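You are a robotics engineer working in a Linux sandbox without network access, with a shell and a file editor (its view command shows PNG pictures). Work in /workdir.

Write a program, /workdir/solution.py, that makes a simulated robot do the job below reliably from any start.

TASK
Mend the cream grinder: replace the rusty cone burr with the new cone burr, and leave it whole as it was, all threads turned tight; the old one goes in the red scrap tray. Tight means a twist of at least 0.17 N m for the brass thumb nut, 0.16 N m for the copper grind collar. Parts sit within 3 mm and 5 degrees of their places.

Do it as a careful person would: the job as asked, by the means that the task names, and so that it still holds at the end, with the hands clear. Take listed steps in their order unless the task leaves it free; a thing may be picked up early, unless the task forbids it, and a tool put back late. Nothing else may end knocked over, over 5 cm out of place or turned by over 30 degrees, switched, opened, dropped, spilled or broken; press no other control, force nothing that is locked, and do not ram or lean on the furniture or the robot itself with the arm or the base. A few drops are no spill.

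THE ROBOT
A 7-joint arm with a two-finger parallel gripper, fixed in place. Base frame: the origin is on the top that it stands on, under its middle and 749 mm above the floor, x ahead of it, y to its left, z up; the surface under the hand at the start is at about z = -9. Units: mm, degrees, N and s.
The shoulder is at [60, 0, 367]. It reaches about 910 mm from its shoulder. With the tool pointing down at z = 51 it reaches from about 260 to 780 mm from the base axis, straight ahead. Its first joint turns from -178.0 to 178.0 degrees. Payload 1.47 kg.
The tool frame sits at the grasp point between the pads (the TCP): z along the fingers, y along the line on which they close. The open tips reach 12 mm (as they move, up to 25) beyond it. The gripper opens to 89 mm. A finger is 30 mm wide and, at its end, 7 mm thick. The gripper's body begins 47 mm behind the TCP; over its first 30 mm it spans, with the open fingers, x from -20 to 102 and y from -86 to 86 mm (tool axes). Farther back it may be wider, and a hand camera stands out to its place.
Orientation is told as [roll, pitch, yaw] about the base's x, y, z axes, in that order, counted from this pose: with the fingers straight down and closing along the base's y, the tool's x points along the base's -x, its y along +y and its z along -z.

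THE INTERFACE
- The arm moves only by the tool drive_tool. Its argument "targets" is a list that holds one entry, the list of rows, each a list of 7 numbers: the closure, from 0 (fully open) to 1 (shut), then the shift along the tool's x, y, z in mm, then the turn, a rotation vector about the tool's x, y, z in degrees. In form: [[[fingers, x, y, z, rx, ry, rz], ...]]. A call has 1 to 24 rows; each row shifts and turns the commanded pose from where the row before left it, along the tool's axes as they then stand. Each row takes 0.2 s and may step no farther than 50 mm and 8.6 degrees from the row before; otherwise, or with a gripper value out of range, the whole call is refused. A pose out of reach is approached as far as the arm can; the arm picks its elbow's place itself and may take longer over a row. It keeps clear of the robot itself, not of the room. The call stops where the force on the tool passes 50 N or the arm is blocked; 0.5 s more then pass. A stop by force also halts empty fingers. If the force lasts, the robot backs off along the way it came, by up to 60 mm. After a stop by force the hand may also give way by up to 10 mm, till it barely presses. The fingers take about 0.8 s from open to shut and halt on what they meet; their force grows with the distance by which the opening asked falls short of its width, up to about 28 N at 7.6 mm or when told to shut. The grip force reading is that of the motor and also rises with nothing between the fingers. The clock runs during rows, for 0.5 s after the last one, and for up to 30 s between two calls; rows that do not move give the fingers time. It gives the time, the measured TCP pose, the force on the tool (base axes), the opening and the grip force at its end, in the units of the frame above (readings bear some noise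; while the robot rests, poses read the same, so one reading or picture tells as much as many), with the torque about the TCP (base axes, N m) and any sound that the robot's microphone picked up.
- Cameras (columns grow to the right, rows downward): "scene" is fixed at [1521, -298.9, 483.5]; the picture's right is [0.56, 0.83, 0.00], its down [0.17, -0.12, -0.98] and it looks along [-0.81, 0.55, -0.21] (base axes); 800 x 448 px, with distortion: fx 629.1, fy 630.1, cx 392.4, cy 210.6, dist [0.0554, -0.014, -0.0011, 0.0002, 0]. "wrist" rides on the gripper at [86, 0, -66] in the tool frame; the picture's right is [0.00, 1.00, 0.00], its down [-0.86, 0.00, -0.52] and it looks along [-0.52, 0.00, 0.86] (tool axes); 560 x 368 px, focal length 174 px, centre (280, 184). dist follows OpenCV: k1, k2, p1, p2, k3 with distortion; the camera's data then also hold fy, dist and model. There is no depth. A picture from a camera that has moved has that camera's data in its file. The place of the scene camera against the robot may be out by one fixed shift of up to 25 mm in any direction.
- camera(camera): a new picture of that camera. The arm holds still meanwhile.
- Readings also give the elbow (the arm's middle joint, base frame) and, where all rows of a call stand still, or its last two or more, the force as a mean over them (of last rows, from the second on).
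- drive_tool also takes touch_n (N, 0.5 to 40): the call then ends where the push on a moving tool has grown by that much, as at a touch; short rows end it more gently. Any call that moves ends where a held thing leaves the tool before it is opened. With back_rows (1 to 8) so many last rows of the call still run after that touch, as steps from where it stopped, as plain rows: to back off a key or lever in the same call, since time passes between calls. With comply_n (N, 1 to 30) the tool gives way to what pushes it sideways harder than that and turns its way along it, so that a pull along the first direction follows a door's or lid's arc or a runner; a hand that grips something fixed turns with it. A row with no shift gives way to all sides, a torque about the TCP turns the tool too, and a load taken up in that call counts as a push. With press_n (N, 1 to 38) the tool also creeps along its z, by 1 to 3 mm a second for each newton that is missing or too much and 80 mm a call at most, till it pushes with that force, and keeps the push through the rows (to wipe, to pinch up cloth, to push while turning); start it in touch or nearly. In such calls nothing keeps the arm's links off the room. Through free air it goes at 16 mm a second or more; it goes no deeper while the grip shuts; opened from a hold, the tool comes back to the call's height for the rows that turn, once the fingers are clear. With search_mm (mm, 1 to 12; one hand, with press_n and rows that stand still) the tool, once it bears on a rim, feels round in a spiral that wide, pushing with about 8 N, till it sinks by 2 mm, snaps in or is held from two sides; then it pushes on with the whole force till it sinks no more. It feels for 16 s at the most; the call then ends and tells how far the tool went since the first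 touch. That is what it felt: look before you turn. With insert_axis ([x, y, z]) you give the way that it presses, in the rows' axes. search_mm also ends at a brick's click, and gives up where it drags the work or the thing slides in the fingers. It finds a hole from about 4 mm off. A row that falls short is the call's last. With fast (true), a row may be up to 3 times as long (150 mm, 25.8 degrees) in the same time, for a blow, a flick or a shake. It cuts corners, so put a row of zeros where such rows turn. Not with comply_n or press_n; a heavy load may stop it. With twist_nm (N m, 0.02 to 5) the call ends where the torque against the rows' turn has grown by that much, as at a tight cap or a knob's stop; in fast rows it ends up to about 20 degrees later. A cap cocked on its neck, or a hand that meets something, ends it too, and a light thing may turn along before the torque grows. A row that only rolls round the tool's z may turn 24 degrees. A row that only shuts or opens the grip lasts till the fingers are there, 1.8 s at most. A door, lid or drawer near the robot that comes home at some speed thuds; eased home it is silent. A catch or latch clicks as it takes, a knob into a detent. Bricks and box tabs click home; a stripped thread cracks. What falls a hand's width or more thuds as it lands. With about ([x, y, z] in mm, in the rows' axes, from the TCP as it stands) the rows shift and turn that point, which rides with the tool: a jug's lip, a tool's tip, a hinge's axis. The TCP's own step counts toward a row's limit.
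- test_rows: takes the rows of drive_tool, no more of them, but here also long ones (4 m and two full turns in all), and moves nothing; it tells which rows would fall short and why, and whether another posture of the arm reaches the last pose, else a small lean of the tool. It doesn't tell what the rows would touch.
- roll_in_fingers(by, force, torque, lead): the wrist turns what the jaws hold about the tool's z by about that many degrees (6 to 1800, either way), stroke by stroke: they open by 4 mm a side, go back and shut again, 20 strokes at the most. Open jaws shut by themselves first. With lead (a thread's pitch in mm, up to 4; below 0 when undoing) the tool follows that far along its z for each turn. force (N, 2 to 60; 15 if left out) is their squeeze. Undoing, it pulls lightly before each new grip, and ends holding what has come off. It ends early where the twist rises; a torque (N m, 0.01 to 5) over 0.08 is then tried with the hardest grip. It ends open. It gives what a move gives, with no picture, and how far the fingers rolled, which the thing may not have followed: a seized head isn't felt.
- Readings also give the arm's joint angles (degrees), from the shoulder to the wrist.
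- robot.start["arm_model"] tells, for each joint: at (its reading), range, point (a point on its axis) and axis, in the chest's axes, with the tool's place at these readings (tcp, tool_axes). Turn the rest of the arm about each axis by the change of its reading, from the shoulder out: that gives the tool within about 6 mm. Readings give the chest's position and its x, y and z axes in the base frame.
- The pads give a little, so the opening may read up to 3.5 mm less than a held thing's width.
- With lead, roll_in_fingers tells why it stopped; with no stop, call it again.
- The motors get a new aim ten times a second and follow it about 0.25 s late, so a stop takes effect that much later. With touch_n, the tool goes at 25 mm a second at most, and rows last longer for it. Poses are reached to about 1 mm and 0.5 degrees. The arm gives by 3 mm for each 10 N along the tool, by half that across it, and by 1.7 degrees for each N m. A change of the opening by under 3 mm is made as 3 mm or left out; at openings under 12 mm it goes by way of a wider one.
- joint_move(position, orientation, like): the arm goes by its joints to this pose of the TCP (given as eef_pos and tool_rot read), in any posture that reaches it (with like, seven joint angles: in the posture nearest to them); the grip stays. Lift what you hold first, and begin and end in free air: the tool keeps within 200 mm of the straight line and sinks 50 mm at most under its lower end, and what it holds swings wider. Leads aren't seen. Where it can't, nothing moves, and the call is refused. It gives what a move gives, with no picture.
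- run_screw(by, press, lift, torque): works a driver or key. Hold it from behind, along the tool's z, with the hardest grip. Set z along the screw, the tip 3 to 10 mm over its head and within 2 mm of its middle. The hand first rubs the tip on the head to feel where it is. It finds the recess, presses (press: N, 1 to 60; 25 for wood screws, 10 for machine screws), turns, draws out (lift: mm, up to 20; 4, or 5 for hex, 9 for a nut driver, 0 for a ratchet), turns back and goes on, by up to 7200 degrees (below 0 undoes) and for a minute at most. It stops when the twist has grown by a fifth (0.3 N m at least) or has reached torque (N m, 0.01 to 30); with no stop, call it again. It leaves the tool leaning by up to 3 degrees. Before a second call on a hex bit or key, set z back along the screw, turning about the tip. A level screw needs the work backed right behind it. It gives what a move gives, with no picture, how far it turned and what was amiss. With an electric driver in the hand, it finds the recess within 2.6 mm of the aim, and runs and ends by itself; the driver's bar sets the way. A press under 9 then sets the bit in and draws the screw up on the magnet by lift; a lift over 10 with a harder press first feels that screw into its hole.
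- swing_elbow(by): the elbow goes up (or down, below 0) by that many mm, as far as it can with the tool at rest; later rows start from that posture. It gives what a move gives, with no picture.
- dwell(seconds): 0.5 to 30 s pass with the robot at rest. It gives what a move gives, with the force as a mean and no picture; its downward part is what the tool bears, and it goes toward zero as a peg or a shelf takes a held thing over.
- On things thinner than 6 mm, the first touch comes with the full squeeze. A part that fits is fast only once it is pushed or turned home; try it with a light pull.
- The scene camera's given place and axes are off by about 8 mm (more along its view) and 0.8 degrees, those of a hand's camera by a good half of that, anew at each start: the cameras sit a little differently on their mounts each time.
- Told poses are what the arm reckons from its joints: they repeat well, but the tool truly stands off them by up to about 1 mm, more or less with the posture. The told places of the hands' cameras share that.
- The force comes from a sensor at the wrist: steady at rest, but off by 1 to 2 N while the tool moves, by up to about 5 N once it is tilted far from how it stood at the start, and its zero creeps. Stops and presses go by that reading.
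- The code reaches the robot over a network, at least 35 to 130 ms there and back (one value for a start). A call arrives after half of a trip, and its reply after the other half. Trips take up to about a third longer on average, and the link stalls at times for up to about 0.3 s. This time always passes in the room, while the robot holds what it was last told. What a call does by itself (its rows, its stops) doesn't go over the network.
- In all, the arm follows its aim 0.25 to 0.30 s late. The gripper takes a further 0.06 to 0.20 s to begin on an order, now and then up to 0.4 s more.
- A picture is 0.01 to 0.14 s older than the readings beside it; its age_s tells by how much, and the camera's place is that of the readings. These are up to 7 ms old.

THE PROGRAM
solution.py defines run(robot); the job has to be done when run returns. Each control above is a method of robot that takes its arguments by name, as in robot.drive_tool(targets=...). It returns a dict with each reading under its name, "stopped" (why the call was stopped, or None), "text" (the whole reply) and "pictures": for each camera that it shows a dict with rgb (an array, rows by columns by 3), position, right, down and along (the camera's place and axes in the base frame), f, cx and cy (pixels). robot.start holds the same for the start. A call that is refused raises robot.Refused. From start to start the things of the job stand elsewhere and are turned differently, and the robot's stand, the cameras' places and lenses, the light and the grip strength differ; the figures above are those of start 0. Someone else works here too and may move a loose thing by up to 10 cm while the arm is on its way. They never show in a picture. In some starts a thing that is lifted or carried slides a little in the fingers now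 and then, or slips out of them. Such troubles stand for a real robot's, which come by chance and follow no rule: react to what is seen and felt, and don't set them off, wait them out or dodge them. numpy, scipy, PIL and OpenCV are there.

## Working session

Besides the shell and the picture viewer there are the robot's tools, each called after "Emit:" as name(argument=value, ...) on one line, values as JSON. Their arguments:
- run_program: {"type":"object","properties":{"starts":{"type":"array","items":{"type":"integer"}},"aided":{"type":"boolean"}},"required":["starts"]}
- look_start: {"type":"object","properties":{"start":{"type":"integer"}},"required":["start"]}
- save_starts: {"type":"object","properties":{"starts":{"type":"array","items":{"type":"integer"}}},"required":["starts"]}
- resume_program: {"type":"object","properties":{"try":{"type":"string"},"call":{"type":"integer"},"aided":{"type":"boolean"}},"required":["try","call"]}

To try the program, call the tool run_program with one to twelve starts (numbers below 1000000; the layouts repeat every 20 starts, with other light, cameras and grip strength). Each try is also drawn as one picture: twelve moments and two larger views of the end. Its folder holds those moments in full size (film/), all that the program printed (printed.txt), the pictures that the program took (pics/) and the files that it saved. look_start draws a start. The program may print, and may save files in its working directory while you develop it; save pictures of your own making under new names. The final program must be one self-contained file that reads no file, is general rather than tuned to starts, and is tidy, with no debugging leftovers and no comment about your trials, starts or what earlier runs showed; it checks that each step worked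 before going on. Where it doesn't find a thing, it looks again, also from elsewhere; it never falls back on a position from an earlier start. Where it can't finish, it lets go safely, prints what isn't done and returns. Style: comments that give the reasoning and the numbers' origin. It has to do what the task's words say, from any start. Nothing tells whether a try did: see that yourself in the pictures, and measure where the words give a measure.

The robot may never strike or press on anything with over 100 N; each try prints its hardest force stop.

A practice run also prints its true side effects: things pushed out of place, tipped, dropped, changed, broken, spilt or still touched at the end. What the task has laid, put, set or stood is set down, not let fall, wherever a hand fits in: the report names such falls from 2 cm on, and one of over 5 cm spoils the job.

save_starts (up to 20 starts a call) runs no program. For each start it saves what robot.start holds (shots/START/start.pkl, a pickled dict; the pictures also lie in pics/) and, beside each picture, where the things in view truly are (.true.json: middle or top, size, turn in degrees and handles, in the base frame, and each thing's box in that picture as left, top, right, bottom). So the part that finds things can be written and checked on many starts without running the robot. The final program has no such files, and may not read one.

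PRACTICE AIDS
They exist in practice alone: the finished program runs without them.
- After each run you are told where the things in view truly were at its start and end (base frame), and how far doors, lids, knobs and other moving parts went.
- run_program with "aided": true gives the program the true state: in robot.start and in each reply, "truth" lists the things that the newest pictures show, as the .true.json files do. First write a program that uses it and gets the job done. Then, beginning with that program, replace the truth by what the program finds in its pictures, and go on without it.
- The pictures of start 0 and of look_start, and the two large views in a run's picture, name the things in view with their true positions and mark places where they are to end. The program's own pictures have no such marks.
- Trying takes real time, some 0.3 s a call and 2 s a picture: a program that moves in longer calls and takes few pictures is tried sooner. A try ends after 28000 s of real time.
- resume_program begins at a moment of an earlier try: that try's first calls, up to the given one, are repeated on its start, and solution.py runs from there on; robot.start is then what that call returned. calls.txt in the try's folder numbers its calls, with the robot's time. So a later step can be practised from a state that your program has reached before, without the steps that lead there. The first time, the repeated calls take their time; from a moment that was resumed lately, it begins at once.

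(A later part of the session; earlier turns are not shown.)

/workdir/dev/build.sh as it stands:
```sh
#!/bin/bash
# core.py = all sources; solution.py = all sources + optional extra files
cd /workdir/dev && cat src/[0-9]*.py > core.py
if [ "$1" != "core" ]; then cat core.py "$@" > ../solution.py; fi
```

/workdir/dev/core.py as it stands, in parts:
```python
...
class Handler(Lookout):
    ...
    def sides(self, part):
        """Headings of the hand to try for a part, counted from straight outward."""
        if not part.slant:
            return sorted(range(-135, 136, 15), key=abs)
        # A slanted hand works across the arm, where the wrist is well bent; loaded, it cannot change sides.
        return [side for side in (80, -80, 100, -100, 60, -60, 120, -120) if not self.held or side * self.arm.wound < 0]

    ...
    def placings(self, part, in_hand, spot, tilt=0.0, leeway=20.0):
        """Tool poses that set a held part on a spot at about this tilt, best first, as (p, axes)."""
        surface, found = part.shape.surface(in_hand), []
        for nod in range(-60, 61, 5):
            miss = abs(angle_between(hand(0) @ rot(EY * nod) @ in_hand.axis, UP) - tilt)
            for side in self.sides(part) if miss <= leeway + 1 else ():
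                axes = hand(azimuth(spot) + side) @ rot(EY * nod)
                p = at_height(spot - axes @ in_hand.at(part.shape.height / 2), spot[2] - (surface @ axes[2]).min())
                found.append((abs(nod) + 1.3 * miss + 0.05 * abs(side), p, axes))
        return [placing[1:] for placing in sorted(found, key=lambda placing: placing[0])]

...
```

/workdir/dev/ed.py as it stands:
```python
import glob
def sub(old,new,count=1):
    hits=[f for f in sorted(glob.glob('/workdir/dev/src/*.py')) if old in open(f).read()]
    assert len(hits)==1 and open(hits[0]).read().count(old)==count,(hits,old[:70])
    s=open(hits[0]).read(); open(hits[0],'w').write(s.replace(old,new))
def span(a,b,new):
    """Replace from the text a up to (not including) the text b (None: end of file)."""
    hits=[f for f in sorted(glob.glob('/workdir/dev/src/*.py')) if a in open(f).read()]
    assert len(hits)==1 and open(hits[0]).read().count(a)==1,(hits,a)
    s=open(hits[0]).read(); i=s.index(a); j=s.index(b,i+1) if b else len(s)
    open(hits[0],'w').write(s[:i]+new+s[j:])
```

Emit:
run_program(starts=[40,54,41,42,43,46,47,49,50,51,52,59], aided=true)

```text
start 40: the program ran to its end; ended at 852 s after 419 calls; force stops 0; side effects: none; picture: runs/040_start40/film.png
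truly, at the start (base frame, mm): cream grinder middle [425.0, 297.0, 85.0], turned 13.0 degrees; new cone burr middle [512.0, 444.0, 6.0], turned -77.0 degrees; dosing hopper middle [421.0, 316.0, 185.0], turned 13.0 degrees; bellows middle [421.0, 316.0, 220.0], turned 13.0 degrees; bellows lid middle [421.0, 316.0, 249.0], turned 13.0 degrees; copper grind collar middle [421.0, 316.0, 154.0], turned 13.0 degrees; red scrap tray top [134.0, 395.0, -2.0], turned 29.0 degrees
truly, at the end (base frame, mm): cream grinder middle [426.0, 297.0, 85.0], turned 13.0 degrees; dosing hopper middle [421.0, 315.0, 185.0], turned -7.0 degrees; bellows middle [421.0, 315.0, 220.0], turned -7.0 degrees; bellows lid middle [421.0, 315.0, 249.0], turned -7.0 degrees; copper grind collar middle [421.0, 315.0, 154.0], turned 58.0 degrees; rusty cone burr middle [135.0, 395.0, 13.0], turned 56.0 degrees; red scrap tray top [134.0, 395.0, -2.0], turned 29.0 degrees; spare part card middle [604.0, 428.0, 6.0], turned 7.0 degrees
The grinder is mended.

start 54: the program ran to its end; ended at 878 s after 432 calls; force stops 0; side effects: none; picture: runs/040_start54/film.png
truly, at the start (base frame, mm): cream grinder middle [481.0, 149.0, 85.0], turned -103.0 degrees; new cone burr middle [400.0, -175.0, 6.0], turned -4.0 degrees; dosing hopper middle [500.0, 145.0, 185.0], turned -103.0 degrees; bellows middle [500.0, 145.0, 220.0], turned -103.0 degrees; bellows lid middle [500.0, 145.0, 249.0], turned -103.0 degrees; copper grind collar middle [500.0, 145.0, 154.0], turned -103.0 degrees; red scrap tray top [709.0, 229.0, -2.0], turned -124.0 degrees; grinder leaflet middle [475.0, -307.0, 126.0], turned -124.0 degrees; spare part card middle [387.0, -100.0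, 6.0], turned -159.0 degrees
truly, at the end (base frame, mm): cream grinder middle [481.0, 149.0, 85.0], turned -103.0 degrees; dosing hopper middle [500.0, 145.0, 185.0], turned -100.0 degrees; bellows middle [500.0, 145.0, 220.0], turned -101.0 degrees; bellows lid middle [500.0, 145.0, 249.0], turned -101.0 degrees; copper grind collar middle [500.0, 145.0, 154.0], turned -28.0 degrees; rusty cone burr middle [709.0, 231.0, 13.0], turned -91.0 degrees; red scrap tray top [709.0, 229.0, -2.0], turned -124.0 degrees
Trying again: the copper grind collar slipped out of the fingers.
The grinder is mended.

start 41: the program ran to its end; ended at 859 s after 435 calls; force stops 0; side effects: none; picture: runs/040_start41/film.png
truly, at the start (base frame, mm): cream grinder middle [428.0, 367.0, 82.0], turned 14.0 degrees; new cone burr middle [686.0, 389.0, 3.0], turned -103.0 degrees; dosing hopper middle [423.0, 386.0, 181.0], turned 14.0 degrees; bellows middle [423.0, 386.0, 217.0], turned 14.0 degrees; bellows lid middle [423.0, 386.0, 245.0], turned 14.0 degrees; copper grind collar middle [423.0, 386.0, 151.0], turned 14.0 degrees; red scrap tray top [189.0, 397.0, -5.0], turned 32.0 degrees
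truly, at the end (base frame, mm): cream grinder middle [428.0, 367.0, 82.0], turned 14.0 degrees; dosing hopper middle [423.0, 386.0, 181.0], turned 19.0 degrees; bellows middle [424.0, 386.0, 217.0], turned 19.0 degrees; bellows lid middle [424.0, 386.0, 245.0], turned 19.0 degrees; copper grind collar middle [423.0, 386.0, 151.0], turned 68.0 degrees; rusty cone burr middle [187.0, 398.0, 10.0], turned 41.0 degrees; red scrap tray top [189.0, 397.0, -5.0], turned 32.0 degrees; spare part card middle [604.0, 425.0, 3.0], turned -22.0 degrees
Trying again: the new cone burr slipped out of the fingers.
Trying again: the new cone burr slipped out of the fingers.
The grinder is mended.

start 42: the program ran to its end; ended at 831 s after 426 calls; force stops 0; side effects: none; picture: runs/040_start42/film.png
truly, at the start (base frame, mm): cream grinder middle [248.0, 335.0, 86.0], turned -82.0 degrees; new cone burr middle [201.0, 119.0, 22.0], turned -34.0 degrees; dosing hopper middle [267.0, 338.0, 185.0], turned -82.0 degrees; bellows middle [267.0, 338.0, 221.0], turned -82.0 degrees; bellows lid middle [267.0, 338.0, 249.0], turned -82.0 degrees; copper grind collar middle [267.0, 338.0, 155.0], turned -82.0 degrees; red scrap tray top [426.0, 604.0, -1.0], turned -100.0 degrees
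truly, at the end (base frame, mm): cream grinder middle [248.0, 335.0, 86.0], turned -82.0 degrees; dosing hopper middle [266.0, 338.0, 185.0], turned -100.0 degrees; bellows middle [266.0, 339.0, 221.0], turned -100.0 degrees; bellows lid middle [266.0, 338.0, 249.0], turned -100.0 degrees; copper grind collar middle [267.0, 338.0, 155.0], turned -35.0 degrees; rusty cone burr middle [429.0, 603.0, 14.0], turned -82.0 degrees; red scrap tray top [426.0, 604.0, -1.0], turned -100.0 degrees; spare part card middle [217.0, 147.0, 7.0], turned -119.0 degrees
Trying again: the new cone burr slipped out of the fingers.
The grinder is mended.

start 43: the program ran to its end; ended at 738 s after 369 calls; force stops 0; side effects: none; picture: runs/040_start43/film.png
truly, at the start (base frame, mm): cream grinder middle [392.0, 446.0, 90.0], turned 22.0 degrees; new cone burr middle [562.0, 369.0, 26.0], turned 63.0 degrees; dosing hopper middle [385.0, 464.0, 189.0], turned 22.0 degrees; bellows middle [385.0, 464.0, 225.0], turned 22.0 degrees; bellows lid middle [385.0, 464.0, 253.0], turned 22.0 degrees; copper grind collar middle [385.0, 464.0, 159.0], turned 22.0 degrees; red scrap tray top [158.0, 438.0, 3.0], turned 13.0 degrees
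truly, at the end (base frame, mm): cream grinder middle [392.0, 446.0, 90.0], turned 22.0 degrees; dosing hopper middle [385.0, 464.0, 189.0], turned 2.0 degrees; bellows middle [385.0, 464.0, 225.0], turned 2.0 degrees; bellows lid middle [385.0, 464.0, 253.0], turned 2.0 degrees; copper grind collar middle [385.0, 464.0, 159.0], turned 68.0 degrees; rusty cone burr middle [160.0, 436.0, 18.0], turned 45.0 degrees; red scrap tray top [158.0, 438.0, 3.0], turned 13.0 degrees; red t-shirt middle [344.0, 668.0, 21.0], its own corners (two of the hem, then the upper outer ends) [[369.0, 618.0, 2.0], [338.0, 672.0, 0.0], [404.0, 703.0, 0.0], [230.0, 620.0, 0.0]], the middle of its top edge [307.0, 712.0, 1.0], 22% lying open
The grinder is mended.

start 46: the program ran to its end; ended at 782 s after 374 calls; force stops 0; side effects: none; picture: runs/040_start46/film.png
truly, at the start (base frame, mm): cream grinder middle [400.0, 240.0, 86.0], turned -144.0 degrees; new cone burr middle [412.0, -67.0, 22.0], turned 130.0 degrees; dosing hopper middle [411.0, 224.0, 186.0], turned -144.0 degrees; bellows middle [411.0, 224.0, 222.0], turned -144.0 degrees; bellows lid middle [411.0, 224.0, 250.0], turned -144.0 degrees; copper grind collar middle [411.0, 224.0, 155.0], turned -144.0 degrees; red scrap tray top [619.0, 344.0, -1.0], turned -128.0 degrees; grinder leaflet middle [532.0, -231.0, 128.0], turned -126.0 degrees; spare part card middle [448.0, -46.0, 7.0], turned -115.0 degrees
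truly, at the end (base frame, mm): cream grinder middle [400.0, 240.0, 86.0], turned -144.0 degrees; dosing hopper middle [411.0, 225.0, 186.0], turned -165.0 degrees; bellows middle [411.0, 224.0, 222.0], turned -165.0 degrees; bellows lid middle [411.0, 224.0, 250.0], turned -165.0 degrees; copper grind collar middle [411.0, 224.0, 155.0], turned -95.0 degrees; rusty cone burr middle [621.0, 344.0, 14.0], turned -144.0 degrees; red scrap tray top [619.0, 344.0, -1.0], turned -128.0 degrees
Trying again: the ring burr slipped out of the fingers.
The grinder is mended.

start 47: the program ran to its end; ended at 871 s after 428 calls; force stops 0; side effects: none; picture: runs/040_start47/film.png
truly, at the start (base frame, mm): cream grinder middle [561.0, 200.0, 84.0], turned -42.0 degrees; new cone burr middle [802.0, 180.0, 20.0], turned -147.0 degrees; dosing hopper middle [574.0, 214.0, 184.0], turned -42.0 degrees; bellows middle [574.0, 214.0, 219.0], turned -42.0 degrees; bellows lid middle [574.0, 214.0, 248.0], turned -42.0 degrees; copper grind collar middle [574.0, 214.0, 153.0], turned -42.0 degrees; red scrap tray top [340.0, 355.0, -3.0], turned 1.0 degrees
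truly, at the end (base frame, mm): cream grinder middle [561.0, 200.0, 84.0], turned -42.0 degrees; dosing hopper middle [575.0, 213.0, 184.0], turned -62.0 degrees; bellows middle [575.0, 213.0, 219.0], turned -62.0 degrees; bellows lid middle [575.0, 213.0, 248.0], turned -62.0 degrees; copper grind collar middle [574.0, 214.0, 153.0], turned 3.0 degrees; rusty cone burr middle [340.0, 354.0, 12.0], turned -15.0 degrees; red scrap tray top [340.0, 355.0, -3.0], turned 1.0 degrees; spare part card middle [767.0, 219.0, 5.0], turned -12.0 degrees
truly, parts that move: brown cake box inner wall turns from 90 (shut) to 0 (open) degrees: 0 at the start, 0 to 0 on the way, 0 at the end
Trying again: the new cone burr slipped out of the fingers.
The grinder is mended.

start 49: the program ran to its end; ended at 780 s after 391 calls; force stops 0; side effects: none; picture: runs/040_start49/film.png
truly, at the start (base frame, mm): cream grinder middle [513.0, 208.0, 89.0], turned -25.0 degrees; new cone burr middle [736.0, 237.0, 25.0], turned 73.0 degrees; dosing hopper middle [521.0, 225.0, 189.0], turned -25.0 degrees; bellows middle [521.0, 225.0, 224.0], turned -25.0 degrees; bellows lid middle [521.0, 225.0, 253.0], turned -25.0 degrees; copper grind collar middle [521.0, 225.0, 158.0], turned -25.0 degrees; red scrap tray top [328.0, 311.0, 2.0], turned -2.0 degrees; red scrap tray middle [328.0, 311.0, 10.0], turned -2.0 degrees
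truly, at the end (base frame, mm): cream grinder middle [513.0, 208.0, 89.0], turned -25.0 degrees; dosing hopper middle [522.0, 225.0, 189.0], turned -45.0 degrees; bellows middle [522.0, 225.0, 224.0], turned -45.0 degrees; bellows lid middle [522.0, 225.0, 253.0], turned -45.0 degrees; copper grind collar middle [521.0, 225.0, 158.0], turned 22.0 degrees; rusty cone burr middle [330.0, 313.0, 17.0], turned -3.0 degrees; red scrap tray top [328.0, 311.0, 2.0], turned -2.0 degrees; red scrap tray middle [328.0, 311.0, 10.0], turned -2.0 degrees
The grinder is mended.

start 50: the program ran to its end; ended at 908 s after 440 calls; force stops 0; side effects: none; picture: runs/040_start50/film.png
truly, at the start (base frame, mm): cream grinder middle [465.0, 227.0, 86.0], turned -38.0 degrees; new cone burr middle [741.0, 162.0, 8.0], turned 13.0 degrees; dosing hopper middle [477.0, 242.0, 186.0], turned -38.0 degrees; bellows middle [477.0, 242.0, 222.0], turned -38.0 degrees; bellows lid middle [477.0, 242.0, 250.0], turned -38.0 degrees; copper grind collar middle [477.0, 242.0, 155.0], turned -38.0 degrees; red scrap tray top [278.0, 260.0, -1.0], turned -23.0 degrees
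truly, at the end (base frame, mm): cream grinder middle [465.0, 227.0, 86.0], turned -38.0 degrees; dosing hopper middle [477.0, 241.0, 186.0], turned -58.0 degrees; bellows middle [477.0, 241.0, 222.0], turned -58.0 degrees; bellows lid middle [477.0, 241.0, 250.0], turned -58.0 degrees; copper grind collar middle [477.0, 242.0, 155.0], turned 8.0 degrees; rusty cone burr middle [282.0, 261.0, 14.0], turned -18.0 degrees; red scrap tray top [278.0, 260.0, -1.0], turned -23.0 degrees; red scrap tray middle [278.0, 260.0, 8.0], turned -23.0 degrees
Trying again: the new cone burr slipped out of the fingers.
The grinder is mended.

start 51: the program ran to its end; ended at 814 s after 421 calls; force stops 0; side effects: none; picture: runs/040_start51/film.png
truly, at the start (base frame, mm): cream grinder middle [379.0, 299.0, 91.0], turned -3.0 degrees; new cone burr middle [693.0, 353.0, 12.0], turned -13.0 degrees; dosing hopper middle [380.0, 318.0, 190.0], turned -3.0 degrees; bellows middle [380.0, 318.0, 226.0], turned -3.0 degrees; bellows lid middle [380.0, 318.0, 254.0], turned -3.0 degrees; copper grind collar middle [380.0, 318.0, 160.0], turned -3.0 degrees; red scrap tray top [153.0, 356.0, 4.0], turned -35.0 degrees
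truly, at the end (base frame, mm): cream grinder middle [379.0, 299.0, 91.0], turned -2.0 degrees; dosing hopper middle [380.0, 319.0, 190.0], turned -23.0 degrees; bellows middle [380.0, 319.0, 226.0], turned -23.0 degrees; bellows lid middle [380.0, 318.0, 254.0], turned -23.0 degrees; copper grind collar middle [379.0, 318.0, 160.0], turned 43.0 degrees; rusty cone burr middle [154.0, 355.0, 19.0], turned 27.0 degrees; red scrap tray top [153.0, 356.0, 4.0], turned -35.0 degrees
The grinder is mended.

start 52: the program ran to its end; ended at 809 s after 411 calls; force stops 0; side effects: none; picture: runs/040_start52/film.png
truly, at the start (base frame, mm): cream grinder middle [430.0, 261.0, 89.0], turned -10.0 degrees; new cone burr middle [611.0, 287.0, 10.0], turned -76.0 degrees; dosing hopper middle [433.0, 279.0, 189.0], turned -10.0 degrees; bellows middle [433.0, 279.0, 224.0], turned -10.0 degrees; bellows lid middle [433.0, 279.0, 253.0], turned -10.0 degrees; copper grind collar middle [433.0, 279.0, 158.0], turned -10.0 degrees; red scrap tray top [247.0, 402.0, 2.0], turned -1.0 degrees
truly, at the end (base frame, mm): cream grinder middle [430.0, 261.0, 89.0], turned -10.0 degrees; dosing hopper middle [433.0, 280.0, 189.0], turned -31.0 degrees; bellows middle [433.0, 280.0, 224.0], turned -31.0 degrees; bellows lid middle [433.0, 281.0, 253.0], turned -31.0 degrees; copper grind collar middle [433.0, 279.0, 158.0], turned 35.0 degrees; rusty cone burr middle [248.0, 403.0, 17.0], turned 18.0 degrees; red scrap tray top [247.0, 402.0, 2.0], turned -1.0 degrees; red scrap tray middle [247.0, 402.0, 10.0], turned -1.0 degrees
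The grinder is mended.

start 59: the program ran to its end; ended at 852 s after 420 calls; force stops 0; side effects: none; picture: runs/040_start59/film.png
truly, at the start (base frame, mm): cream grinder middle [412.0, 292.0, 90.0], turned 43.0 degrees; new cone burr middle [550.0, 528.0, 11.0], turned -141.0 degrees; dosing hopper middle [399.0, 306.0, 190.0], turned 43.0 degrees; bellows middle [399.0, 306.0, 225.0], turned 43.0 degrees; bellows lid middle [399.0, 306.0, 254.0], turned 43.0 degrees; copper grind collar middle [399.0, 306.0, 159.0], turned 43.0 degrees; red scrap tray top [199.0, 463.0, 3.0], turned 17.0 degrees
truly, at the end (base frame, mm): cream grinder middle [414.0, 293.0, 90.0], turned 42.0 degrees; dosing hopper middle [400.0, 306.0, 190.0], turned 22.0 degrees; bellows middle [401.0, 306.0, 225.0], turned 23.0 degrees; bellows lid middle [402.0, 306.0, 254.0], turned 23.0 degrees; copper grind collar middle [401.0, 307.0, 159.0], turned 85.0 degrees; rusty cone burr middle [198.0, 465.0, 18.0], turned 75.0 degrees; red scrap tray top [199.0, 463.0, 3.0], turned 17.0 degrees
The grinder is mended.
```

```bash
cd /workdir/runs; for r in 039_start17 040_start41 040_start42 040_start47 040_start50 040_start46 040_start54; do echo == $r; grep -n '!!\|^>\|=shut_on' $r/log.txt | awk '/shut_on/{n++; next} /!!/{print "grips so far", n, last; next} {last=$0}'; grep -B5 'left the tool' $r/log.txt | grep -v ' pic ' | cut -c1-200; done
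```

```text
== 039_start17
grips so far 1 28:>fetch new
   #39 t93 4r d[-1.8 -0.1 5.8] rz0 touch_n=3.00 | [688.7 -401.2 49.7] H(19.7 l3.3,-10.5) F [-0.3 0.0 -0.1] T0.00 o37.5    
    #40 t95 4r d[0.0 0.0 0.0] rz0 | [688.8 -401.2 49.9] H(19.7 l3.3,-10.5) F [-0.1 -0.0 0.1] T0.00 o20.8    
   =shut_on P([-4.5 -0.0 44.4] t170.0@0) None 27.70
   #41 t96 3r d[4.8 0.1 -24.7] rz0 | [688.3 -400.9 75.1] H(19.7 l3.4,-10.5) F [-0.1 0.1 -1.0] T0.01 o20.8  true[691.0, -399.0, 45.0] tilt0  
   >set_down [484.8 -441.4 37.8] H(-46.1 l-7.2,-6.9)
    #43 t99 23r d[-176.7 64.1 -23.8] rz65 | [573.0 -421.1 89.4] H(-14.0 l-2.7,-10.3) F [-0.2 0.3 -0.3] T-0.01 o0.0 row 12: the held thing left the tool true[598.0, -416.0, 8.0] tilt0  
== 040_start41
grips so far 2 28:>fetch new
grips so far 3 81:>fetch new
   #60 t133 17r d[18.7 4.3 17.4] rz110 | [652.0 237.0 53.7] H(27.0 l-4.5,8.4) F [0.1 0.2 -0.2] T-0.01 o37.6    
   #61 t135 6r d[4.6 0.1 28.3] rz-0 touch_n=4.00 | [652.0 237.1 26.3] H(27.1 l-4.5,8.3) F [0.1 0.1 0.1] T-0.01 o37.6    
   #62 t137 4r d[0.7 0.5 6.0] rz-0 touch_n=3.00 | [652.4 236.6 20.2] H(27.1 l-4.5,8.3) F [0.1 0.0 -0.1] T0.00 o37.6    
    #63 t138 4r d[0.0 0.0 0.0] rz0 | [652.4 236.5 20.1] H(27.1 l-4.5,8.3) F [0.1 -0.1 -0.1] T0.01 o20.0    
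   =shut_on P([-30.8 -0.0 19.8] t90.1@0) None 27.50
   #64 t140 3r d[-4.2 0.0 -25.1] rz-0 | [652.3 236.2 45.5] H(27.0 l-4.4,8.3) F [0.1 0.1 -0.1] T-0.01 o0.0 row 3: the held thing left the tool true[639.0, 229.0, 3.0] tilt100  
--
   #86 t182 4r d[0.4 0.2 6.0] rz0 touch_n=3.00 | [655.6 236.8 19.8] H(27.1 l-4.6,9.0) F [0.3 0.2 -0.1] T-0.01 o37.6    
    #87 t184 4r d[0.0 0.0 0.0] rz0 | [655.7 236.8 19.9] H(27.1 l-4.6,9.0) F [0.5 0.1 -0.2] T-0.02 o20.9    
   =shut_on P([-30.3 -0.0 19.5] t90.0@0) None 28.10
   #88 t185 3r d[-4.4 0.0 -24.7] rz0 | [654.8 237.1 44.9] H(27.1 l-4.6,9.0) F [0.1 -0.1 -1.2] T-0.01 o20.9  true[639.0, 229.0, 28.0] tilt100  
   >set_down [619.7 216.1 34.4] H(21.1 l21.6,-56.0)
    #90 t188 13r d[-51.6 4.5 -37.1] rz5 | [631.9 223.7 74.6] H(23.4 l14.0,-32.6) F [-0.1 0.1 0.1] T-0.02 o0.0 row 8: the held thing left the tool true[614.0, 214.0, 6.0] tilt0  
== 040_start42
grips so far 17 293:>fit new
    #215 t413 4r d[0.0 0.0 0.0] rz0 | [5.6 402.0 39.5] H(97.8 l0.0,-0.0) F [-0.3 -0.4 0.6] T0.00 o20.8    
   =shut_on P([-0.9 -0.0 44.9] t180.0@0) None 28.10
 #216 t414 3r d[0.0 -0.0 -25.2] rz0 | [5.7 401.9 64.1] H(97.8 l0.0,-0.0) F [-0.2 -0.5 -0.7] T-0.01 o20.8  true[6.0, 401.0, 34.0] tilt0  
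 >insert new
  >offer new
   #218 t416 19r d[-53.2 258.9 -182.6] rz39 | [41.9 398.2 112.9] H(92.8 l0.0,-0.1) F [-0.5 -0.4 0.0] T-0.02 o0.0 row 5: the held thing left the tool true[7.0, 403.0, 10.0] tilt0  q[33, 23, 54, 141, -3
== 040_start47
grips so far 1 36:>fetch new
   #45 t103 4r d[1.9 -0.5 5.7] rz0 touch_n=3.00 | [798.8 175.5 48.5] H(-126.9 l13.6,-8.1) F [0.1 -0.2 0.0] T-0.02 o37.6    
    #46 t105 4r d[0.0 0.0 0.0] rz0 | [799.1 175.3 49.1] H(-126.9 l13.6,-8.2) F [0.0 -0.0 0.2] T-0.02 o19.6    
   =shut_on P([5.9 -0.0 43.6] t165.2@180) None 28.00
   #47 t106 3r d[-7.0 0.6 -24.6] rz0 | [798.5 174.8 73.4] H(-126.9 l13.5,-8.3) F [0.0 -0.1 -1.2] T0.00 o19.6  true[801.0, 180.0, 45.0] tilt1  
   >set_down [683.1 -12.6 37.8] H(-1.2 l0.3,15.0)
    #49 t110 21r d[122.9 131.7 -24.4] rz-121 | [723.2 52.0 88.5] H(-49.4 l11.4,10.3) F [0.1 0.3 -0.2] T0.01 o0.0 row 12: the held thing left the tool true[734.0, 79.0, 8.0] tilt0  
== 040_start50
grips so far 1 28:>fetch new
   #41 t92 4r d[-5.1 -0.1 3.2] rz-0 touch_n=3.00 | [737.6 143.0 26.5] H(81.1 l49.4,-7.6) F [0.7 -0.4 -2.9] T0.09 o38.0    
    #42 t93 4r d[0.0 0.0 0.0] rz0 | [737.9 142.7 27.4] H(81.1 l49.4,-7.6) F [0.5 -0.6 -1.1] T0.12 o19.3    
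   =shut_on P([10.5 0.0 36.4] t130.0@180) None 28.40
   #43 t95 4r d[27.3 -0.0 -22.9] rz-0 | [738.3 143.3 62.0] H(81.1 l49.4,-7.5) F [1.0 -0.6 -3.6] T0.13 o19.3  true[741.0, 164.0, 42.0] tilt100  
   >set_down [678.8 83.4 32.7] H(-65.7 l36.5,16.5)
    #45 t101 24r d[-36.1 32.6 -36.8] rz132 | [664.0 84.7 90.8] H(-65.7 l36.5,16.5) F [1.6 -0.4 -1.7] T0.13 o0.0 row 24: the held thing left the tool true[682.0, 56.0, 8.0] tilt100  
== 040_start46
grips so far 26 385:>fit ring
    #263 t557 4r d[0.0 0.0 0.0] rz0 | [239.0 275.1 31.2] H(56.9 l-0.1,-0.2) F [0.4 -0.2 0.7] T0.01 o43.2    
   =shut_on P([0.4 0.0 35.5] t180.0@0) None 27.60
 #264 t558 3r d[-0.0 0.0 -25.0] rz0 | [239.3 275.6 56.5] H(56.9 l-0.1,-0.2) F [0.5 -0.1 0.0] T0.01 o43.2  true[242.0, 274.0, 6.0] tilt0  
 >insert ring
  >offer ring
   #266 t560 19r d[33.5 153.4 -184.7] rz21 | [239.2 275.3 60.6] H(56.9 l-0.0,-0.2) F [0.5 -0.5 0.3] T0.01 o0.0 row 1: the held thing left the tool true[242.0, 274.0, 6.0] tilt0  
== 040_start54
grips so far 29 479:>fit collar
    #336 t669 4r d[0.0 0.0 0.0] rz0 | [544.0 303.6 27.6] H(32.1 l0.1,-0.1) F [-0.3 0.3 0.5] T-0.02 o58.8    
   =shut_on P([0.2 0.0 33.3] t179.9@0) None 27.60
 #337 t670 3r d[0.0 -0.0 -25.0] rz0 | [543.9 302.7 52.8] H(32.1 l0.1,-0.1) F [-0.2 0.3 -0.6] T-0.02 o58.8  true[544.0, 302.0, 36.0] tilt0 yaw171 
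 >insert collar
  >offer collar
   #339 t673 24r d[-130.0 14.4 -184.0] rz-118 | [543.2 302.5 186.9] H(32.1 l0.1,-0.1) F [-0.5 -0.1 -0.3] T-0.03 o23.2 row 7: the held thing left the tool heard: thud true[526.0, 319.0, 11.0] tilt0 yaw
```

```bash
cd /workdir/dev; python3 - <<'E'
from ed import *
sub('''            for side in self.sides(part) if miss <= leeway + 1 else ():
''','''            for rank, side in enumerate(self.sides(part) if miss <= leeway + 1 else ()):
''')
sub("found.append((abs(nod) + 1.3 * miss + 0.05 * abs(side), p, axes))","found.append((abs(nod) + 1.3 * miss + 0.4 * rank, p, axes))")
E
cat x_drop.py x_droppile.py; cd ../runs; for r in 040_*; do echo $r $(grep -c '>coax' $r/log.txt) $(grep '>coax' $r/log.txt | tr -d '\n') ; grep '=sits_right' $r/log.txt | cut -c13- | tr '\n' '|'; echo; done
```

```text
_follow = Lookout.follow; _D = {}
def _drop_follow(self, way):
    if 'rng' not in _D:
        _D['rng'] = r = np.random.default_rng(int(abs(sum(self.robot.start['eef_pos']))*10) + SEED); _D['n'] = {p: int(r.integers(0, k)) for p, k in DROPS.items()}
    if self.held in _D['n'] and np.linalg.norm(way[-1][0] - self.arm.p) > 150:
        _D['n'][self.held] -= 1
        if _D['n'][self.held] == -1:
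            arm, r = self.arm, _D['rng']; k = int(r.integers(1, len(way)))
            part = way[:k] + [(way[k-1][0] + r.uniform() * (way[k][0] - way[k-1][0]), way[k][1])]
            arm.through(part, pace=20); arm.set_opening(arm.opening + 7); arm.move(arm.aim + 30 * unit(at_height(way[-1][0] - arm.aim + 1e-3, 0)), pace=20); arm.fingers(0); self.look()
            print('DROP', self.held.name, arm.p, arm.opening, [(k.name, _S['truth'][k.name]['centre'], _S['truth'][k.name]['tilt']) for k in self.held.pieces or [self.held]])
            arm.stopped = 'left the tool'; self.check_hold()
    _follow(self, way)
Lookout.follow = _drop_follow

SEED = 0; DROPS = {PILE: 2}
def _only(name):
    fn = getattr(Mender, name)
    setattr(Mender, name, lambda self, part: fn(self, part) if part in (PILE, *PILE.pieces) else None)
for _n in ('take_off', 'fit', 'scrap', 'check_scrap', 'fetch'): _only(_n)
040_start40 1 >coax ring 0
 True 0.49 [-0.1 -0.1 0.4] 0.64| True 0.49 [0.0 0.0 -0.2] 0.37| False 0.28 [0.1 -0.1 0.1] 0.23| True 0.44 [-0.4 -0.1 -0.3] 0.31| True 0.69 [0.1 0.2 -0.1] 0.55| True 0.56 [0.1 0.3 0.8] 0.24|
040_start41 1 >coax ring 0
 True 0.46 [0.7 -0.1 -0.3] 0.57| True 0.64 [0.1 0.0 -0.4] 0.25| True 0.38 [-0.0 -0.1 -0.1] 0.24| True 0.70 [-0.1 -0.0 -0.3] 0.55| True 0.59 [-0.3 0.1 1.6] 0.23|
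040_start42 5 >coax new 0 >coax nut 0 >coax nut 1 >coax pile 0 >coax pile 1
 True 0.50 [0.6 0.1 -0.7] 0.53| True 0.57 [0.2 0.0 0.2] 0.06| True 0.57 [0.1 0.1 0.1] 0.04| True 0.71 [0.2 0.0 -0.1] 0.50| True 0.55 [-0.6 0.2 1.3] 0.33|
040_start43 0
 True 0.56 [0.5 0.2 -0.5] 0.24| True 0.60 [0.1 0.0 -0.1] 0.22| True 0.39 [0.0 0.1 -0.2] 0.47| True 0.68 [-0.1 0.1 -0.0] 0.37| True 0.54 [0.3 -0.1 0.4] 0.37|
040_start46 0
 True 0.44 [0.1 0.6 -0.4] 0.69| True 0.50 [0.2 0.0 -0.3] 0.30| True 0.36 [-0.0 0.1 -0.2] 0.05| True 0.74 [0.2 -0.0 -0.0] 0.41| True 0.56 [0.1 0.5 1.8] 0.40|
040_start47 0
 True 0.42 [0.4 -0.2 0.2] 0.58| True 0.58 [-0.1 -0.0 -0.5] 0.13| True 0.38 [0.2 0.1 0.5] 0.10| True 0.69 [0.0 0.1 -0.3] 0.86| True 0.60 [0.2 0.0 0.9] 0.17|
040_start49 1 >coax pile 0
 True 0.61 [0.4 0.1 -0.5] 0.17| True 0.53 [0.2 -0.1 0.3] 0.22| True 0.40 [0.2 0.2 0.1] 0.00| True 0.77 [0.1 0.3 0.1] 0.53| True 0.56 [-0.5 0.2 0.6] 0.37|
040_start50 2 >coax pile 0 >coax pile 1
 True 0.44 [0.4 -0.1 -0.3] 0.47| True 0.61 [0.0 0.1 -0.2] 0.20| True 0.39 [0.3 0.0 0.1] 0.05| True 0.77 [0.0 0.3 -0.0] 0.73| True 0.56 [0.3 0.2 -0.1] 0.24|
040_start51 2 >coax ring 0 >coax pile 0
 True 0.54 [0.2 0.5 0.1] 0.53| True 0.59 [0.0 -0.0 0.0] 0.15| False 0.28 [-0.0 -0.0 1.1] 0.14| True 0.40 [-1.0 0.2 -0.2] 0.74| True 0.68 [-0.0 0.0 -0.2] 0.31| True 0.58 [-0.0 0.1 1.0] 0.07|
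040_start52 2 >coax pile 0 >coax pile 1
 True 0.53 [0.4 0.3 -0.5] 0.28| True 0.60 [0.2 0.1 0.1] 0.05| True 0.37 [0.2 0.3 0.3] 0.24| True 0.75 [0.0 0.3 -0.0] 0.58| True 0.54 [0.5 0.1 0.6] 0.36|
040_start54 2 >coax nut 0 >coax nut 1
 True 0.42 [0.2 0.6 -1.1] 0.57| True 0.55 [0.2 -0.1 -0.2] 0.33| True 0.48 [0.3 0.0 0.1] 0.07| True 0.68 [0.1 -0.0 -0.4] 0.61| True 0.51 [0.2 0.5 1.0] 0.25|
040_start59 2 >coax pile 0 >coax pile 1
 True 0.51 [0.5 0.2 -0.4] 0.66| True 0.47 [0.1 0.1 -0.4] 0.24| True 0.38 [0.3 -0.4 0.0] 0.33| True 0.67 [0.1 0.0 -0.3] 0.75| True 0.55 [-0.1 0.0 0.5] 0.04|
```

```bash
cd /workdir/runs; for r in 040_start42 040_start50 040_start52 040_start59; do echo == $r; sed -n '/^>fit pile/,/^>check/p' $r/log.txt | grep -v ' pic ' | sed -n '/>grip/,/sits_right/p' | cut -c1-250 | sed 's/ q\[.*//'; done
```

```text
== 040_start42
  >grip pile P([407.5 442.7 -5.2] t0.0@0)
   #391 t780 20r d[-74.1 0.8 62.8] rz0 touch_n=6 | [420.4 427.3 32.2] H(131.9 l37.3,33.5) F [-0.5 -0.3 0.9] T-0.10 o83.2    
   #392 t781 4r d[-3.7 0.7 3.4] rz0 touch_n=5 | [421.0 427.5 27.4] H(131.9 l37.2,33.4) F [-0.1 -0.2 0.7] T-0.06 o83.2    
    #393 t783 4r d[0.0 0.0 0.0] rz0 | [421.1 427.5 27.5] H(131.8 l37.2,33.4) F [-0.3 -0.2 0.8] T-0.07 o57.6    
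   =shut_on P([-11.9 0.0 36.5] t130.0@0) None 27.20
 #394 t784 3r d[19.2 -0.0 -16.1] rz0 | [421.0 427.3 52.5] H(131.9 l37.1,33.5) F [-0.2 -0.6 -0.8] T-0.09 o57.6  true[408.0, 442.0, 42.0] tilt0  
 >insert pile
  >offer pile
   #396 t787 11r d[131.6 -38.4 -131.3] rz-4 | [405.4 388.9 238.0] H(138.5 l33.1,37.4) F [0.0 -0.2 -0.9] T-0.05 o57.2  true[389.0, 403.0, 227.0] tilt0 
   =sight_held P([-11.9 0.0 36.5] t130.0@0) 0.50 (0.51, [-1.0 1.0 -0.5])
    =fit_upright -> (P([267.1 338.5 136.8] t0.0@0), 0.57) 
   =sight_grinder True [266.5 338.6 -5.2] 278.33
   #398 t789 7r d[32.3 -129.9 38.4] rz-0 | [281.2 324.6 238.0] H(138.5 l33.1,37.3) F [0.0 -0.1 -0.4] T-0.03 o57.2  true[265.0, 339.0, 227.0] tilt0  
  #399 t791 5r d[-15.5 -0.0 13.0] rz0 touch_n=4.00 | [281.1 325.0 217.6] H(138.5 l33.1,37.4) F [-0.3 -0.1 -0.7] T-0.06 o57.2  true[265.0, 339.0, 207.0] tilt0  
  #400 t794 20r d[-23.9 0.5 19.6] rz0 touch_n=3.00 | [281.6 325.2 202.8] H(138.5 l33.1,37.4) F [-0.1 -0.2 -0.6] T-0.06 o57.2 row 12: touch true[266.0, 340.0, 192.0] tilt0  
  =sight_held P([-11.9 0.0 36.5] t130.0@0) 0.50 (0.50, [-1.0 1.0 -0.5])
  >coax pile 0
   #402 t795 3r d[0.0 0.0 0.0] rz0 press_n=5 insert_axis=(-0.77, -0.00, 0.64) | [282.4 324.5 201.3] H(138.6 l33.2,37.5) F [0.0 -2.1 3.0] T-0.02 o57.2  true[266.0, 339.0, 191.0] tilt0  
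   #403 t796 24r d[-28.1 0.2 24.4] rz0 touch_n=3.00 | [282.2 324.4 201.3] H(138.7 l33.3,37.5) F [-0.2 -0.4 -0.1] T-0.03 o57.2 row 3: touch true[266.0, 339.0, 191.0] tilt0  
  =sight_held P([-11.9 0.0 36.5] t130.0@0) 0.50 (0.50, [-1.0 1.0 -0.5])
  >coax pile 1
   #405 t799 3r d[0.0 0.0 0.0] rz0 press_n=7 search_mm=3 insert_axis=(-0.77, -0.00, 0.64) | [281.9 324.4 195.9] H(138.6 l32.8,37.9) F [0.4 -1.8 3.5] T-0.08 o57.2 row 3: it sank and bears again, or is held from two sides the tool went since the first 
   #406 t800 24r d[-28.6 0.3 23.9] rz0 touch_n=3.00 | [281.9 324.4 195.8] H(138.5 l32.9,37.8) F [-0.4 -0.7 0.8] T-0.08 o57.2 row 2: touch true[266.0, 338.0, 185.0] tilt0  
  =sight_held P([-11.9 0.0 36.5] t130.0@0) 0.50 (0.47, [-0.5 1.0 -0.5])
 #408 t802 4r d[0.0 0.0 0.0] rz0 | [281.9 324.4 195.8] H(138.5 l32.9,37.8) F [-0.1 -0.4 0.7] T-0.06 o82.4    
 #409 t804 7r d[82.9 -0.7 -69.3] rz0 | [282.4 324.1 304.0] H(138.5 l32.9,37.8) F [-0.5 -0.3 0.5] T-0.09 o82.4    
  =fit_upright -> (P([266.2 338.8 136.8] t0.0@0), 0.47) 
 =sight_grinder True [266.3 338.7 -5.2] 278.33
 =sits_right True 0.55 [-0.6 0.2 1.3] 0.33
== 040_start50
  >grip pile P([611.9 148.7 -4.1] t0.0@0)
   #405 t836 20r d[-74.0 -0.4 62.6] rz0 touch_n=6 | [614.7 128.1 33.6] H(95.0 l49.9,4.5) F [1.7 0.2 -2.8] T0.17 o83.2    
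   #406 t837 4r d[-3.2 -1.0 3.9] rz0 touch_n=5 | [613.8 129.5 28.6] H(95.0 l49.9,4.5) F [1.5 -0.2 -3.2] T0.16 o83.2    
    #407 t839 4r d[0.0 0.0 0.0] rz0 | [613.9 129.5 28.7] H(95.0 l49.9,4.5) F [1.5 -0.1 -3.1] T0.16 o56.9    
   =shut_on P([-12.7 -0.0 35.7] t129.9@-0) None 27.30
 #408 t840 3r d[19.2 -0.0 -16.1] rz0 | [613.3 129.3 53.6] H(95.0 l49.8,4.5) F [1.9 0.1 -4.2] T0.19 o56.9  true[611.0, 149.0, 43.0] tilt0  
 >insert pile
  >offer pile
   #410 t846 24r d[175.3 -229.0 -79.2] rz-10 | [379.3 132.1 238.2] H(109.9 l47.1,17.2) F [2.1 0.0 -3.9] T0.22 o56.9  true[372.0, 150.0, 227.0] tilt0 
   =sight_held P([-12.7 -0.0 35.7] t129.9@-0) 0.50 (0.49, [0.0 0.0 -0.5])
    =fit_upright -> (P([477.0 241.3 137.9] t0.0@0), 0.68) 
   =sight_grinder True [477.4 242.2 -4.1] 322.25
   #412 t848 7r d[32.3 129.9 38.5] rz-0 | [484.6 224.5 238.1] H(109.9 l47.1,17.1) F [1.9 0.0 -4.0] T0.19 o56.9  true[478.0, 242.0, 227.0] tilt0  
  #413 t850 4r d[-15.2 -0.0 12.8] rz0 touch_n=4.00 | [484.8 224.4 218.6] H(109.9 l47.1,17.1) F [1.9 0.3 -3.9] T0.21 o56.9  true[478.0, 243.0, 208.0] tilt0  
  #414 t853 20r d[-23.6 -0.9 19.9] rz0 touch_n=3.00 | [484.9 224.4 202.7] H(109.9 l47.1,17.2) F [1.0 -0.8 -3.6] T0.20 o56.9 row 12: touch true[478.0, 242.0, 192.0] tilt0  
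  =sight_held P([-12.7 -0.0 35.7] t129.9@-0) 0.50 (0.49, [0.0 0.0 -0.5])
  >coax pile 0
   #416 t854 3r d[0.0 0.0 0.0] rz0 press_n=5 insert_axis=(-0.77, -0.00, 0.64) | [484.8 224.2 202.5] H(110.3 l47.4,17.2) F [-2.0 -2.5 4.7] T0.26 o56.9  true[478.0, 242.0, 192.0] tilt0  
   #417 t855 24r d[-28.4 -1.1 24.1] rz0 touch_n=3.00 | [484.4 224.3 202.0] H(109.9 l47.1,17.2) F [1.6 -0.1 -4.3] T0.22 o56.9 row 2: touch true[478.0, 242.0, 191.0] tilt0  
  =sight_held P([-12.7 -0.0 35.7] t129.9@-0) 0.75 (0.49, [0.0 0.0 -0.8])
  >coax pile 1
   #419 t873 3r d[0.0 0.0 0.0] rz0 press_n=7 search_mm=3 insert_axis=(-0.77, -0.00, 0.64) | [483.9 222.6 196.4] H(110.0 l48.3,17.1) F [2.0 -0.5 2.3] T0.15 o56.9  the tool went since the first touch: [-0.7, -1.6, -0.5] true[477.0, 241.0, 186.0] tilt0 
   #420 t874 24r d[-27.8 0.1 24.9] rz0 touch_n=3.00 | [483.9 222.7 196.4] H(110.1 l48.2,17.2) F [2.4 0.6 -1.9] T0.19 o56.9 row 2: touch true[477.0, 241.0, 186.0] tilt0  
  =sight_held P([-12.7 -0.0 35.7] t129.9@-0) 1.00 (0.46, [0.0 1.0 -1.0])
 #422 t877 4r d[0.0 0.0 0.0] rz0 | [483.4 221.8 196.3] H(110.1 l48.2,17.2) F [2.1 0.1 -2.7] T0.19 o82.4    
 #423 t879 7r d[83.1 0.0 -69.7] rz0 | [483.0 220.2 304.7] H(110.5 l48.0,17.4) F [1.8 -0.2 -2.8] T0.18 o82.4    
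  =fit_upright -> (P([476.9 240.8 137.9] t0.0@0), 0.51) 
 =sight_grinder True [476.9 240.8 -4.1] 322.25
 =sits_right True 0.56 [0.3 0.2 -0.1] 0.24
== 040_start52
  >grip pile P([598.2 252.5 -1.7] t0.0@0)
   #376 t744 20r d[-74.1 0.7 62.3] rz0 touch_n=6 | [603.2 233.0 35.8] H(105.2 l48.2,13.1) F [0.2 0.4 1.1] T0.05 o83.2    
   #377 t745 4r d[-3.6 0.3 3.4] rz0 touch_n=5 | [603.0 233.7 30.8] H(105.1 l48.2,13.0) F [-0.1 0.4 0.7] T0.01 o83.2    
    #378 t747 4r d[0.0 0.0 0.0] rz0 | [603.0 233.7 31.0] H(105.2 l48.2,13.1) F [-0.2 0.4 0.9] T0.02 o56.8    
   =shut_on P([-12.4 0.0 35.8] t130.1@-0) None 27.50
 #379 t748 3r d[19.2 -0.0 -16.1] rz0 | [603.1 233.6 56.1] H(105.1 l48.2,13.0) F [0.0 0.9 -0.6] T0.02 o56.8  true[598.0, 252.0, 46.0] tilt0  
 >insert pile
  >offer pile
   #381 t754 23r d[154.4 -264.9 -103.8] rz-8 | [347.8 159.5 240.6] H(116.7 l44.7,22.6) F [0.0 0.7 -0.7] T0.06 o56.8  true[339.0, 176.0, 227.0] tilt4 
   =sight_held P([-12.4 0.0 35.8] t130.1@-0) 2.50 (0.24, [-0.5 1.5 -2.5])
    =fit_upright -> (P([433.9 279.7 140.2] t0.0@0), 0.70) 
   =sight_grinder True [433.4 280.0 -1.8] 349.75
   #383 t756 7r d[32.1 130.3 38.2] rz-0 | [442.0 262.6 240.6] H(116.7 l44.7,22.6) F [0.1 0.8 -0.6] T0.06 o56.8  true[433.0, 279.0, 227.0] tilt4  
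  #384 t757 4r d[-13.4 0.0 11.2] rz0 touch_n=4.00 | [442.2 263.1 223.1] H(116.7 l44.7,22.6) F [0.1 0.5 -0.4] T0.05 o56.8  true[433.0, 280.0, 209.0] tilt4  
  #385 t760 20r d[-23.9 -0.2 19.6] rz0 touch_n=3.00 | [441.8 263.3 204.3] H(116.7 l44.8,22.7) F [-0.2 1.2 1.0] T0.09 o56.8 row 14: touch true[433.0, 280.0, 190.0] tilt4  
  =sight_held P([-14.3 0.0 37.4] t130.1@-0) 0.25 (0.28, [-1.0 1.5 -0.2])
  >coax pile 0
   #387 t762 3r d[0.0 0.0 0.0] rz0 press_n=5 insert_axis=(-0.77, -0.00, 0.64) | [442.1 263.3 204.1] H(117.1 l45.0,23.0) F [-1.6 1.6 3.5] T0.10 o56.8  true[433.0, 280.0, 190.0] tilt4  
   #388 t763 24r d[-29.0 -0.2 23.4] rz0 touch_n=3.00 | [442.3 262.8 203.6] H(117.2 l44.8,22.9) F [-1.0 0.8 -0.7] T-0.04 o56.8 row 3: touch true[433.0, 279.0, 190.0] tilt2  
  =sight_held P([-14.3 0.0 37.4] t130.1@-0) 1.00 (0.38, [-1.0 1.5 -1.0])
  >coax pile 1
   #390 t776 3r d[0.0 0.0 0.0] rz0 press_n=7 search_mm=3 insert_axis=(-0.77, -0.00, 0.64) | [442.3 263.1 201.8] H(115.5 l47.4,22.6) F [0.8 1.0 6.4] T0.02 o56.8 row 3: it sank and bears again, or is held from two sides the tool went since the first to
   #391 t777 24r d[-29.5 0.0 22.7] rz0 touch_n=3.00 | [442.3 263.1 201.7] H(115.5 l47.5,22.6) F [-0.3 0.5 1.4] T0.01 o56.8 row 3: touch true[433.0, 280.0, 189.0] tilt0  
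  =sight_held P([-14.3 0.0 37.4] t130.1@-0) 0.75 (0.36, [-1.0 1.5 -0.8])
 #393 t779 4r d[0.0 0.0 0.0] rz0 | [442.3 263.1 201.7] H(115.5 l47.5,22.6) F [-0.2 0.6 1.1] T0.01 o82.4    
 #394 t781 7r d[83.7 0.0 -64.2] rz0 | [442.4 262.5 307.0] H(115.5 l47.4,22.6) F [-0.4 0.8 0.5] T0.00 o82.4    
  =fit_upright -> (P([433.5 281.6 140.2] t0.0@0), 0.47) 
 =sight_grinder True [433.5 281.6 -1.8] 349.25
 =sits_right True 0.54 [0.5 0.1 0.6] 0.36
== 040_start59
  >grip pile P([577.8 344.0 -0.5] t0.0@0)
   #375 t779 20r d[-75.0 1.6 61.1] rz0 touch_n=6 | [586.1 325.7 35.8] H(113.8 l45.7,20.0) F [-0.3 -0.1 1.2] T-0.03 o83.2    
   #376 t781 4r d[-3.7 -0.3 3.4] rz0 touch_n=5 | [586.1 326.9 30.5] H(113.8 l45.7,20.0) F [0.1 0.1 1.0] T0.02 o83.2    
    #377 t783 4r d[0.0 0.0 0.0] rz0 | [585.8 326.1 30.7] H(113.7 l45.7,19.9) F [-0.1 0.0 1.4] T-0.01 o56.8    
   =shut_on P([-11.5 -0.0 34.5] t130.1@0) None 27.40
 #378 t784 3r d[19.2 0.0 -16.1] rz0 | [585.1 326.5 55.7] H(113.7 l45.7,19.9) F [0.0 -0.2 -0.5] T-0.01 o56.8  true[577.0, 345.0, 47.0] tilt0  
 >insert pile
  >offer pile
   #380 t790 24r d[133.2 -211.4 -124.3] rz-4 | [400.5 223.4 237.3] H(119.4 l43.3,24.7) F [-0.1 -0.5 -0.4] T-0.03 o56.8  true[390.0, 241.0, 228.0] tilt0 
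   #381 t792 7r d[1.3 -84.6 -2.0] rz-2 | [327.9 180.3 239.7] H(121.7 l42.5,26.5) F [0.0 -0.6 -0.5] T-0.02 o56.8  true[317.0, 198.0, 231.0] tilt0  
   =sight_held P([-11.5 -0.0 34.5] t130.1@0) 0.50 (0.40, [1.5 0.5 -0.5])
    =fit_upright -> (P([400.6 305.9 141.5] t0.0@0), 0.67) 
   =sight_grinder True [401.4 307.1 -0.5] 42.00
   #383 t794 7r d[32.2 129.8 38.2] rz-0 | [411.6 291.6 239.1] H(121.7 l42.5,26.5) F [-0.2 -0.3 -0.3] T-0.03 o56.8  true[400.0, 309.0, 230.0] tilt0  
  #384 t796 4r d[-15.2 0.0 12.7] rz0 touch_n=4.00 | [411.8 291.0 220.0] H(121.7 l42.5,26.5) F [0.1 -0.3 -0.4] T0.00 o56.8  true[400.0, 309.0, 211.0] tilt0  
  #385 t799 20r d[-23.6 -0.4 20.0] rz0 touch_n=3.00 | [411.7 290.6 205.0] H(121.7 l42.4,26.5) F [0.2 -1.6 0.1] T-0.02 o56.8 row 12: touch true[400.0, 308.0, 196.0] tilt0  
  =sight_held P([-11.5 -0.0 34.5] t130.1@0) 0.75 (0.38, [0.5 1.0 -0.8])
  >coax pile 0
   #387 t800 3r d[0.0 0.0 0.0] rz0 press_n=5 insert_axis=(-0.77, 0.00, 0.64) | [412.0 290.0 204.5] H(121.8 l42.7,26.6) F [-0.3 -2.3 2.8] T0.03 o56.8  true[401.0, 308.0, 196.0] tilt0  
   #388 t801 24r d[-27.9 -0.1 24.7] rz0 touch_n=3.00 | [411.9 289.8 203.8] H(121.8 l42.3,26.6) F [-0.2 -1.3 -0.6] T-0.02 o56.8 row 2: touch true[401.0, 307.0, 195.0] tilt0  
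  =sight_held P([-11.5 -0.0 34.5] t130.1@0) 0.50 (0.38, [1.5 0.5 -0.5])
  >coax pile 1
   #390 t808 3r d[0.0 0.0 0.0] rz0 press_n=7 search_mm=3 insert_axis=(-0.77, 0.00, 0.64) | [411.7 288.5 199.0] H(123.4 l42.4,27.3) F [-0.6 -1.5 5.9] T-0.06 o56.8 row 3: it sank and bears again, or is held from two sides the tool went since the first 
   #391 t809 24r d[-28.7 -0.3 23.7] rz0 touch_n=3.00 | [411.7 288.6 199.0] H(123.3 l42.4,27.3) F [0.2 0.1 1.5] T-0.04 o56.8 row 2: touch true[400.0, 306.0, 190.0] tilt0  
  =sight_held P([-11.5 -0.0 34.5] t130.1@0) 1.00 (0.37, [0.5 1.5 -1.0])
 #393 t811 4r d[0.0 0.0 0.0] rz0 | [411.7 288.6 198.9] H(123.3 l42.4,27.3) F [-0.2 -0.2 1.0] T-0.03 o82.4    
 #394 t814 7r d[84.4 0.9 -69.8] rz0 | [411.1 288.6 308.9] H(123.3 l42.4,27.2) F [-0.2 -0.2 0.8] T-0.02 o82.4    
  =fit_upright -> (P([401.9 305.6 141.5] t0.0@0), 0.48) 
 =sight_grinder True [401.9 305.6 -0.5] 41.75
 =sits_right True 0.55 [-0.1 0.0 0.5] 0.04
```

```bash
cd /workdir/dev; cp -r src src_v4; ./build.sh trace.py x_drop.py x_droppile.py
```

```text
(no output)
```

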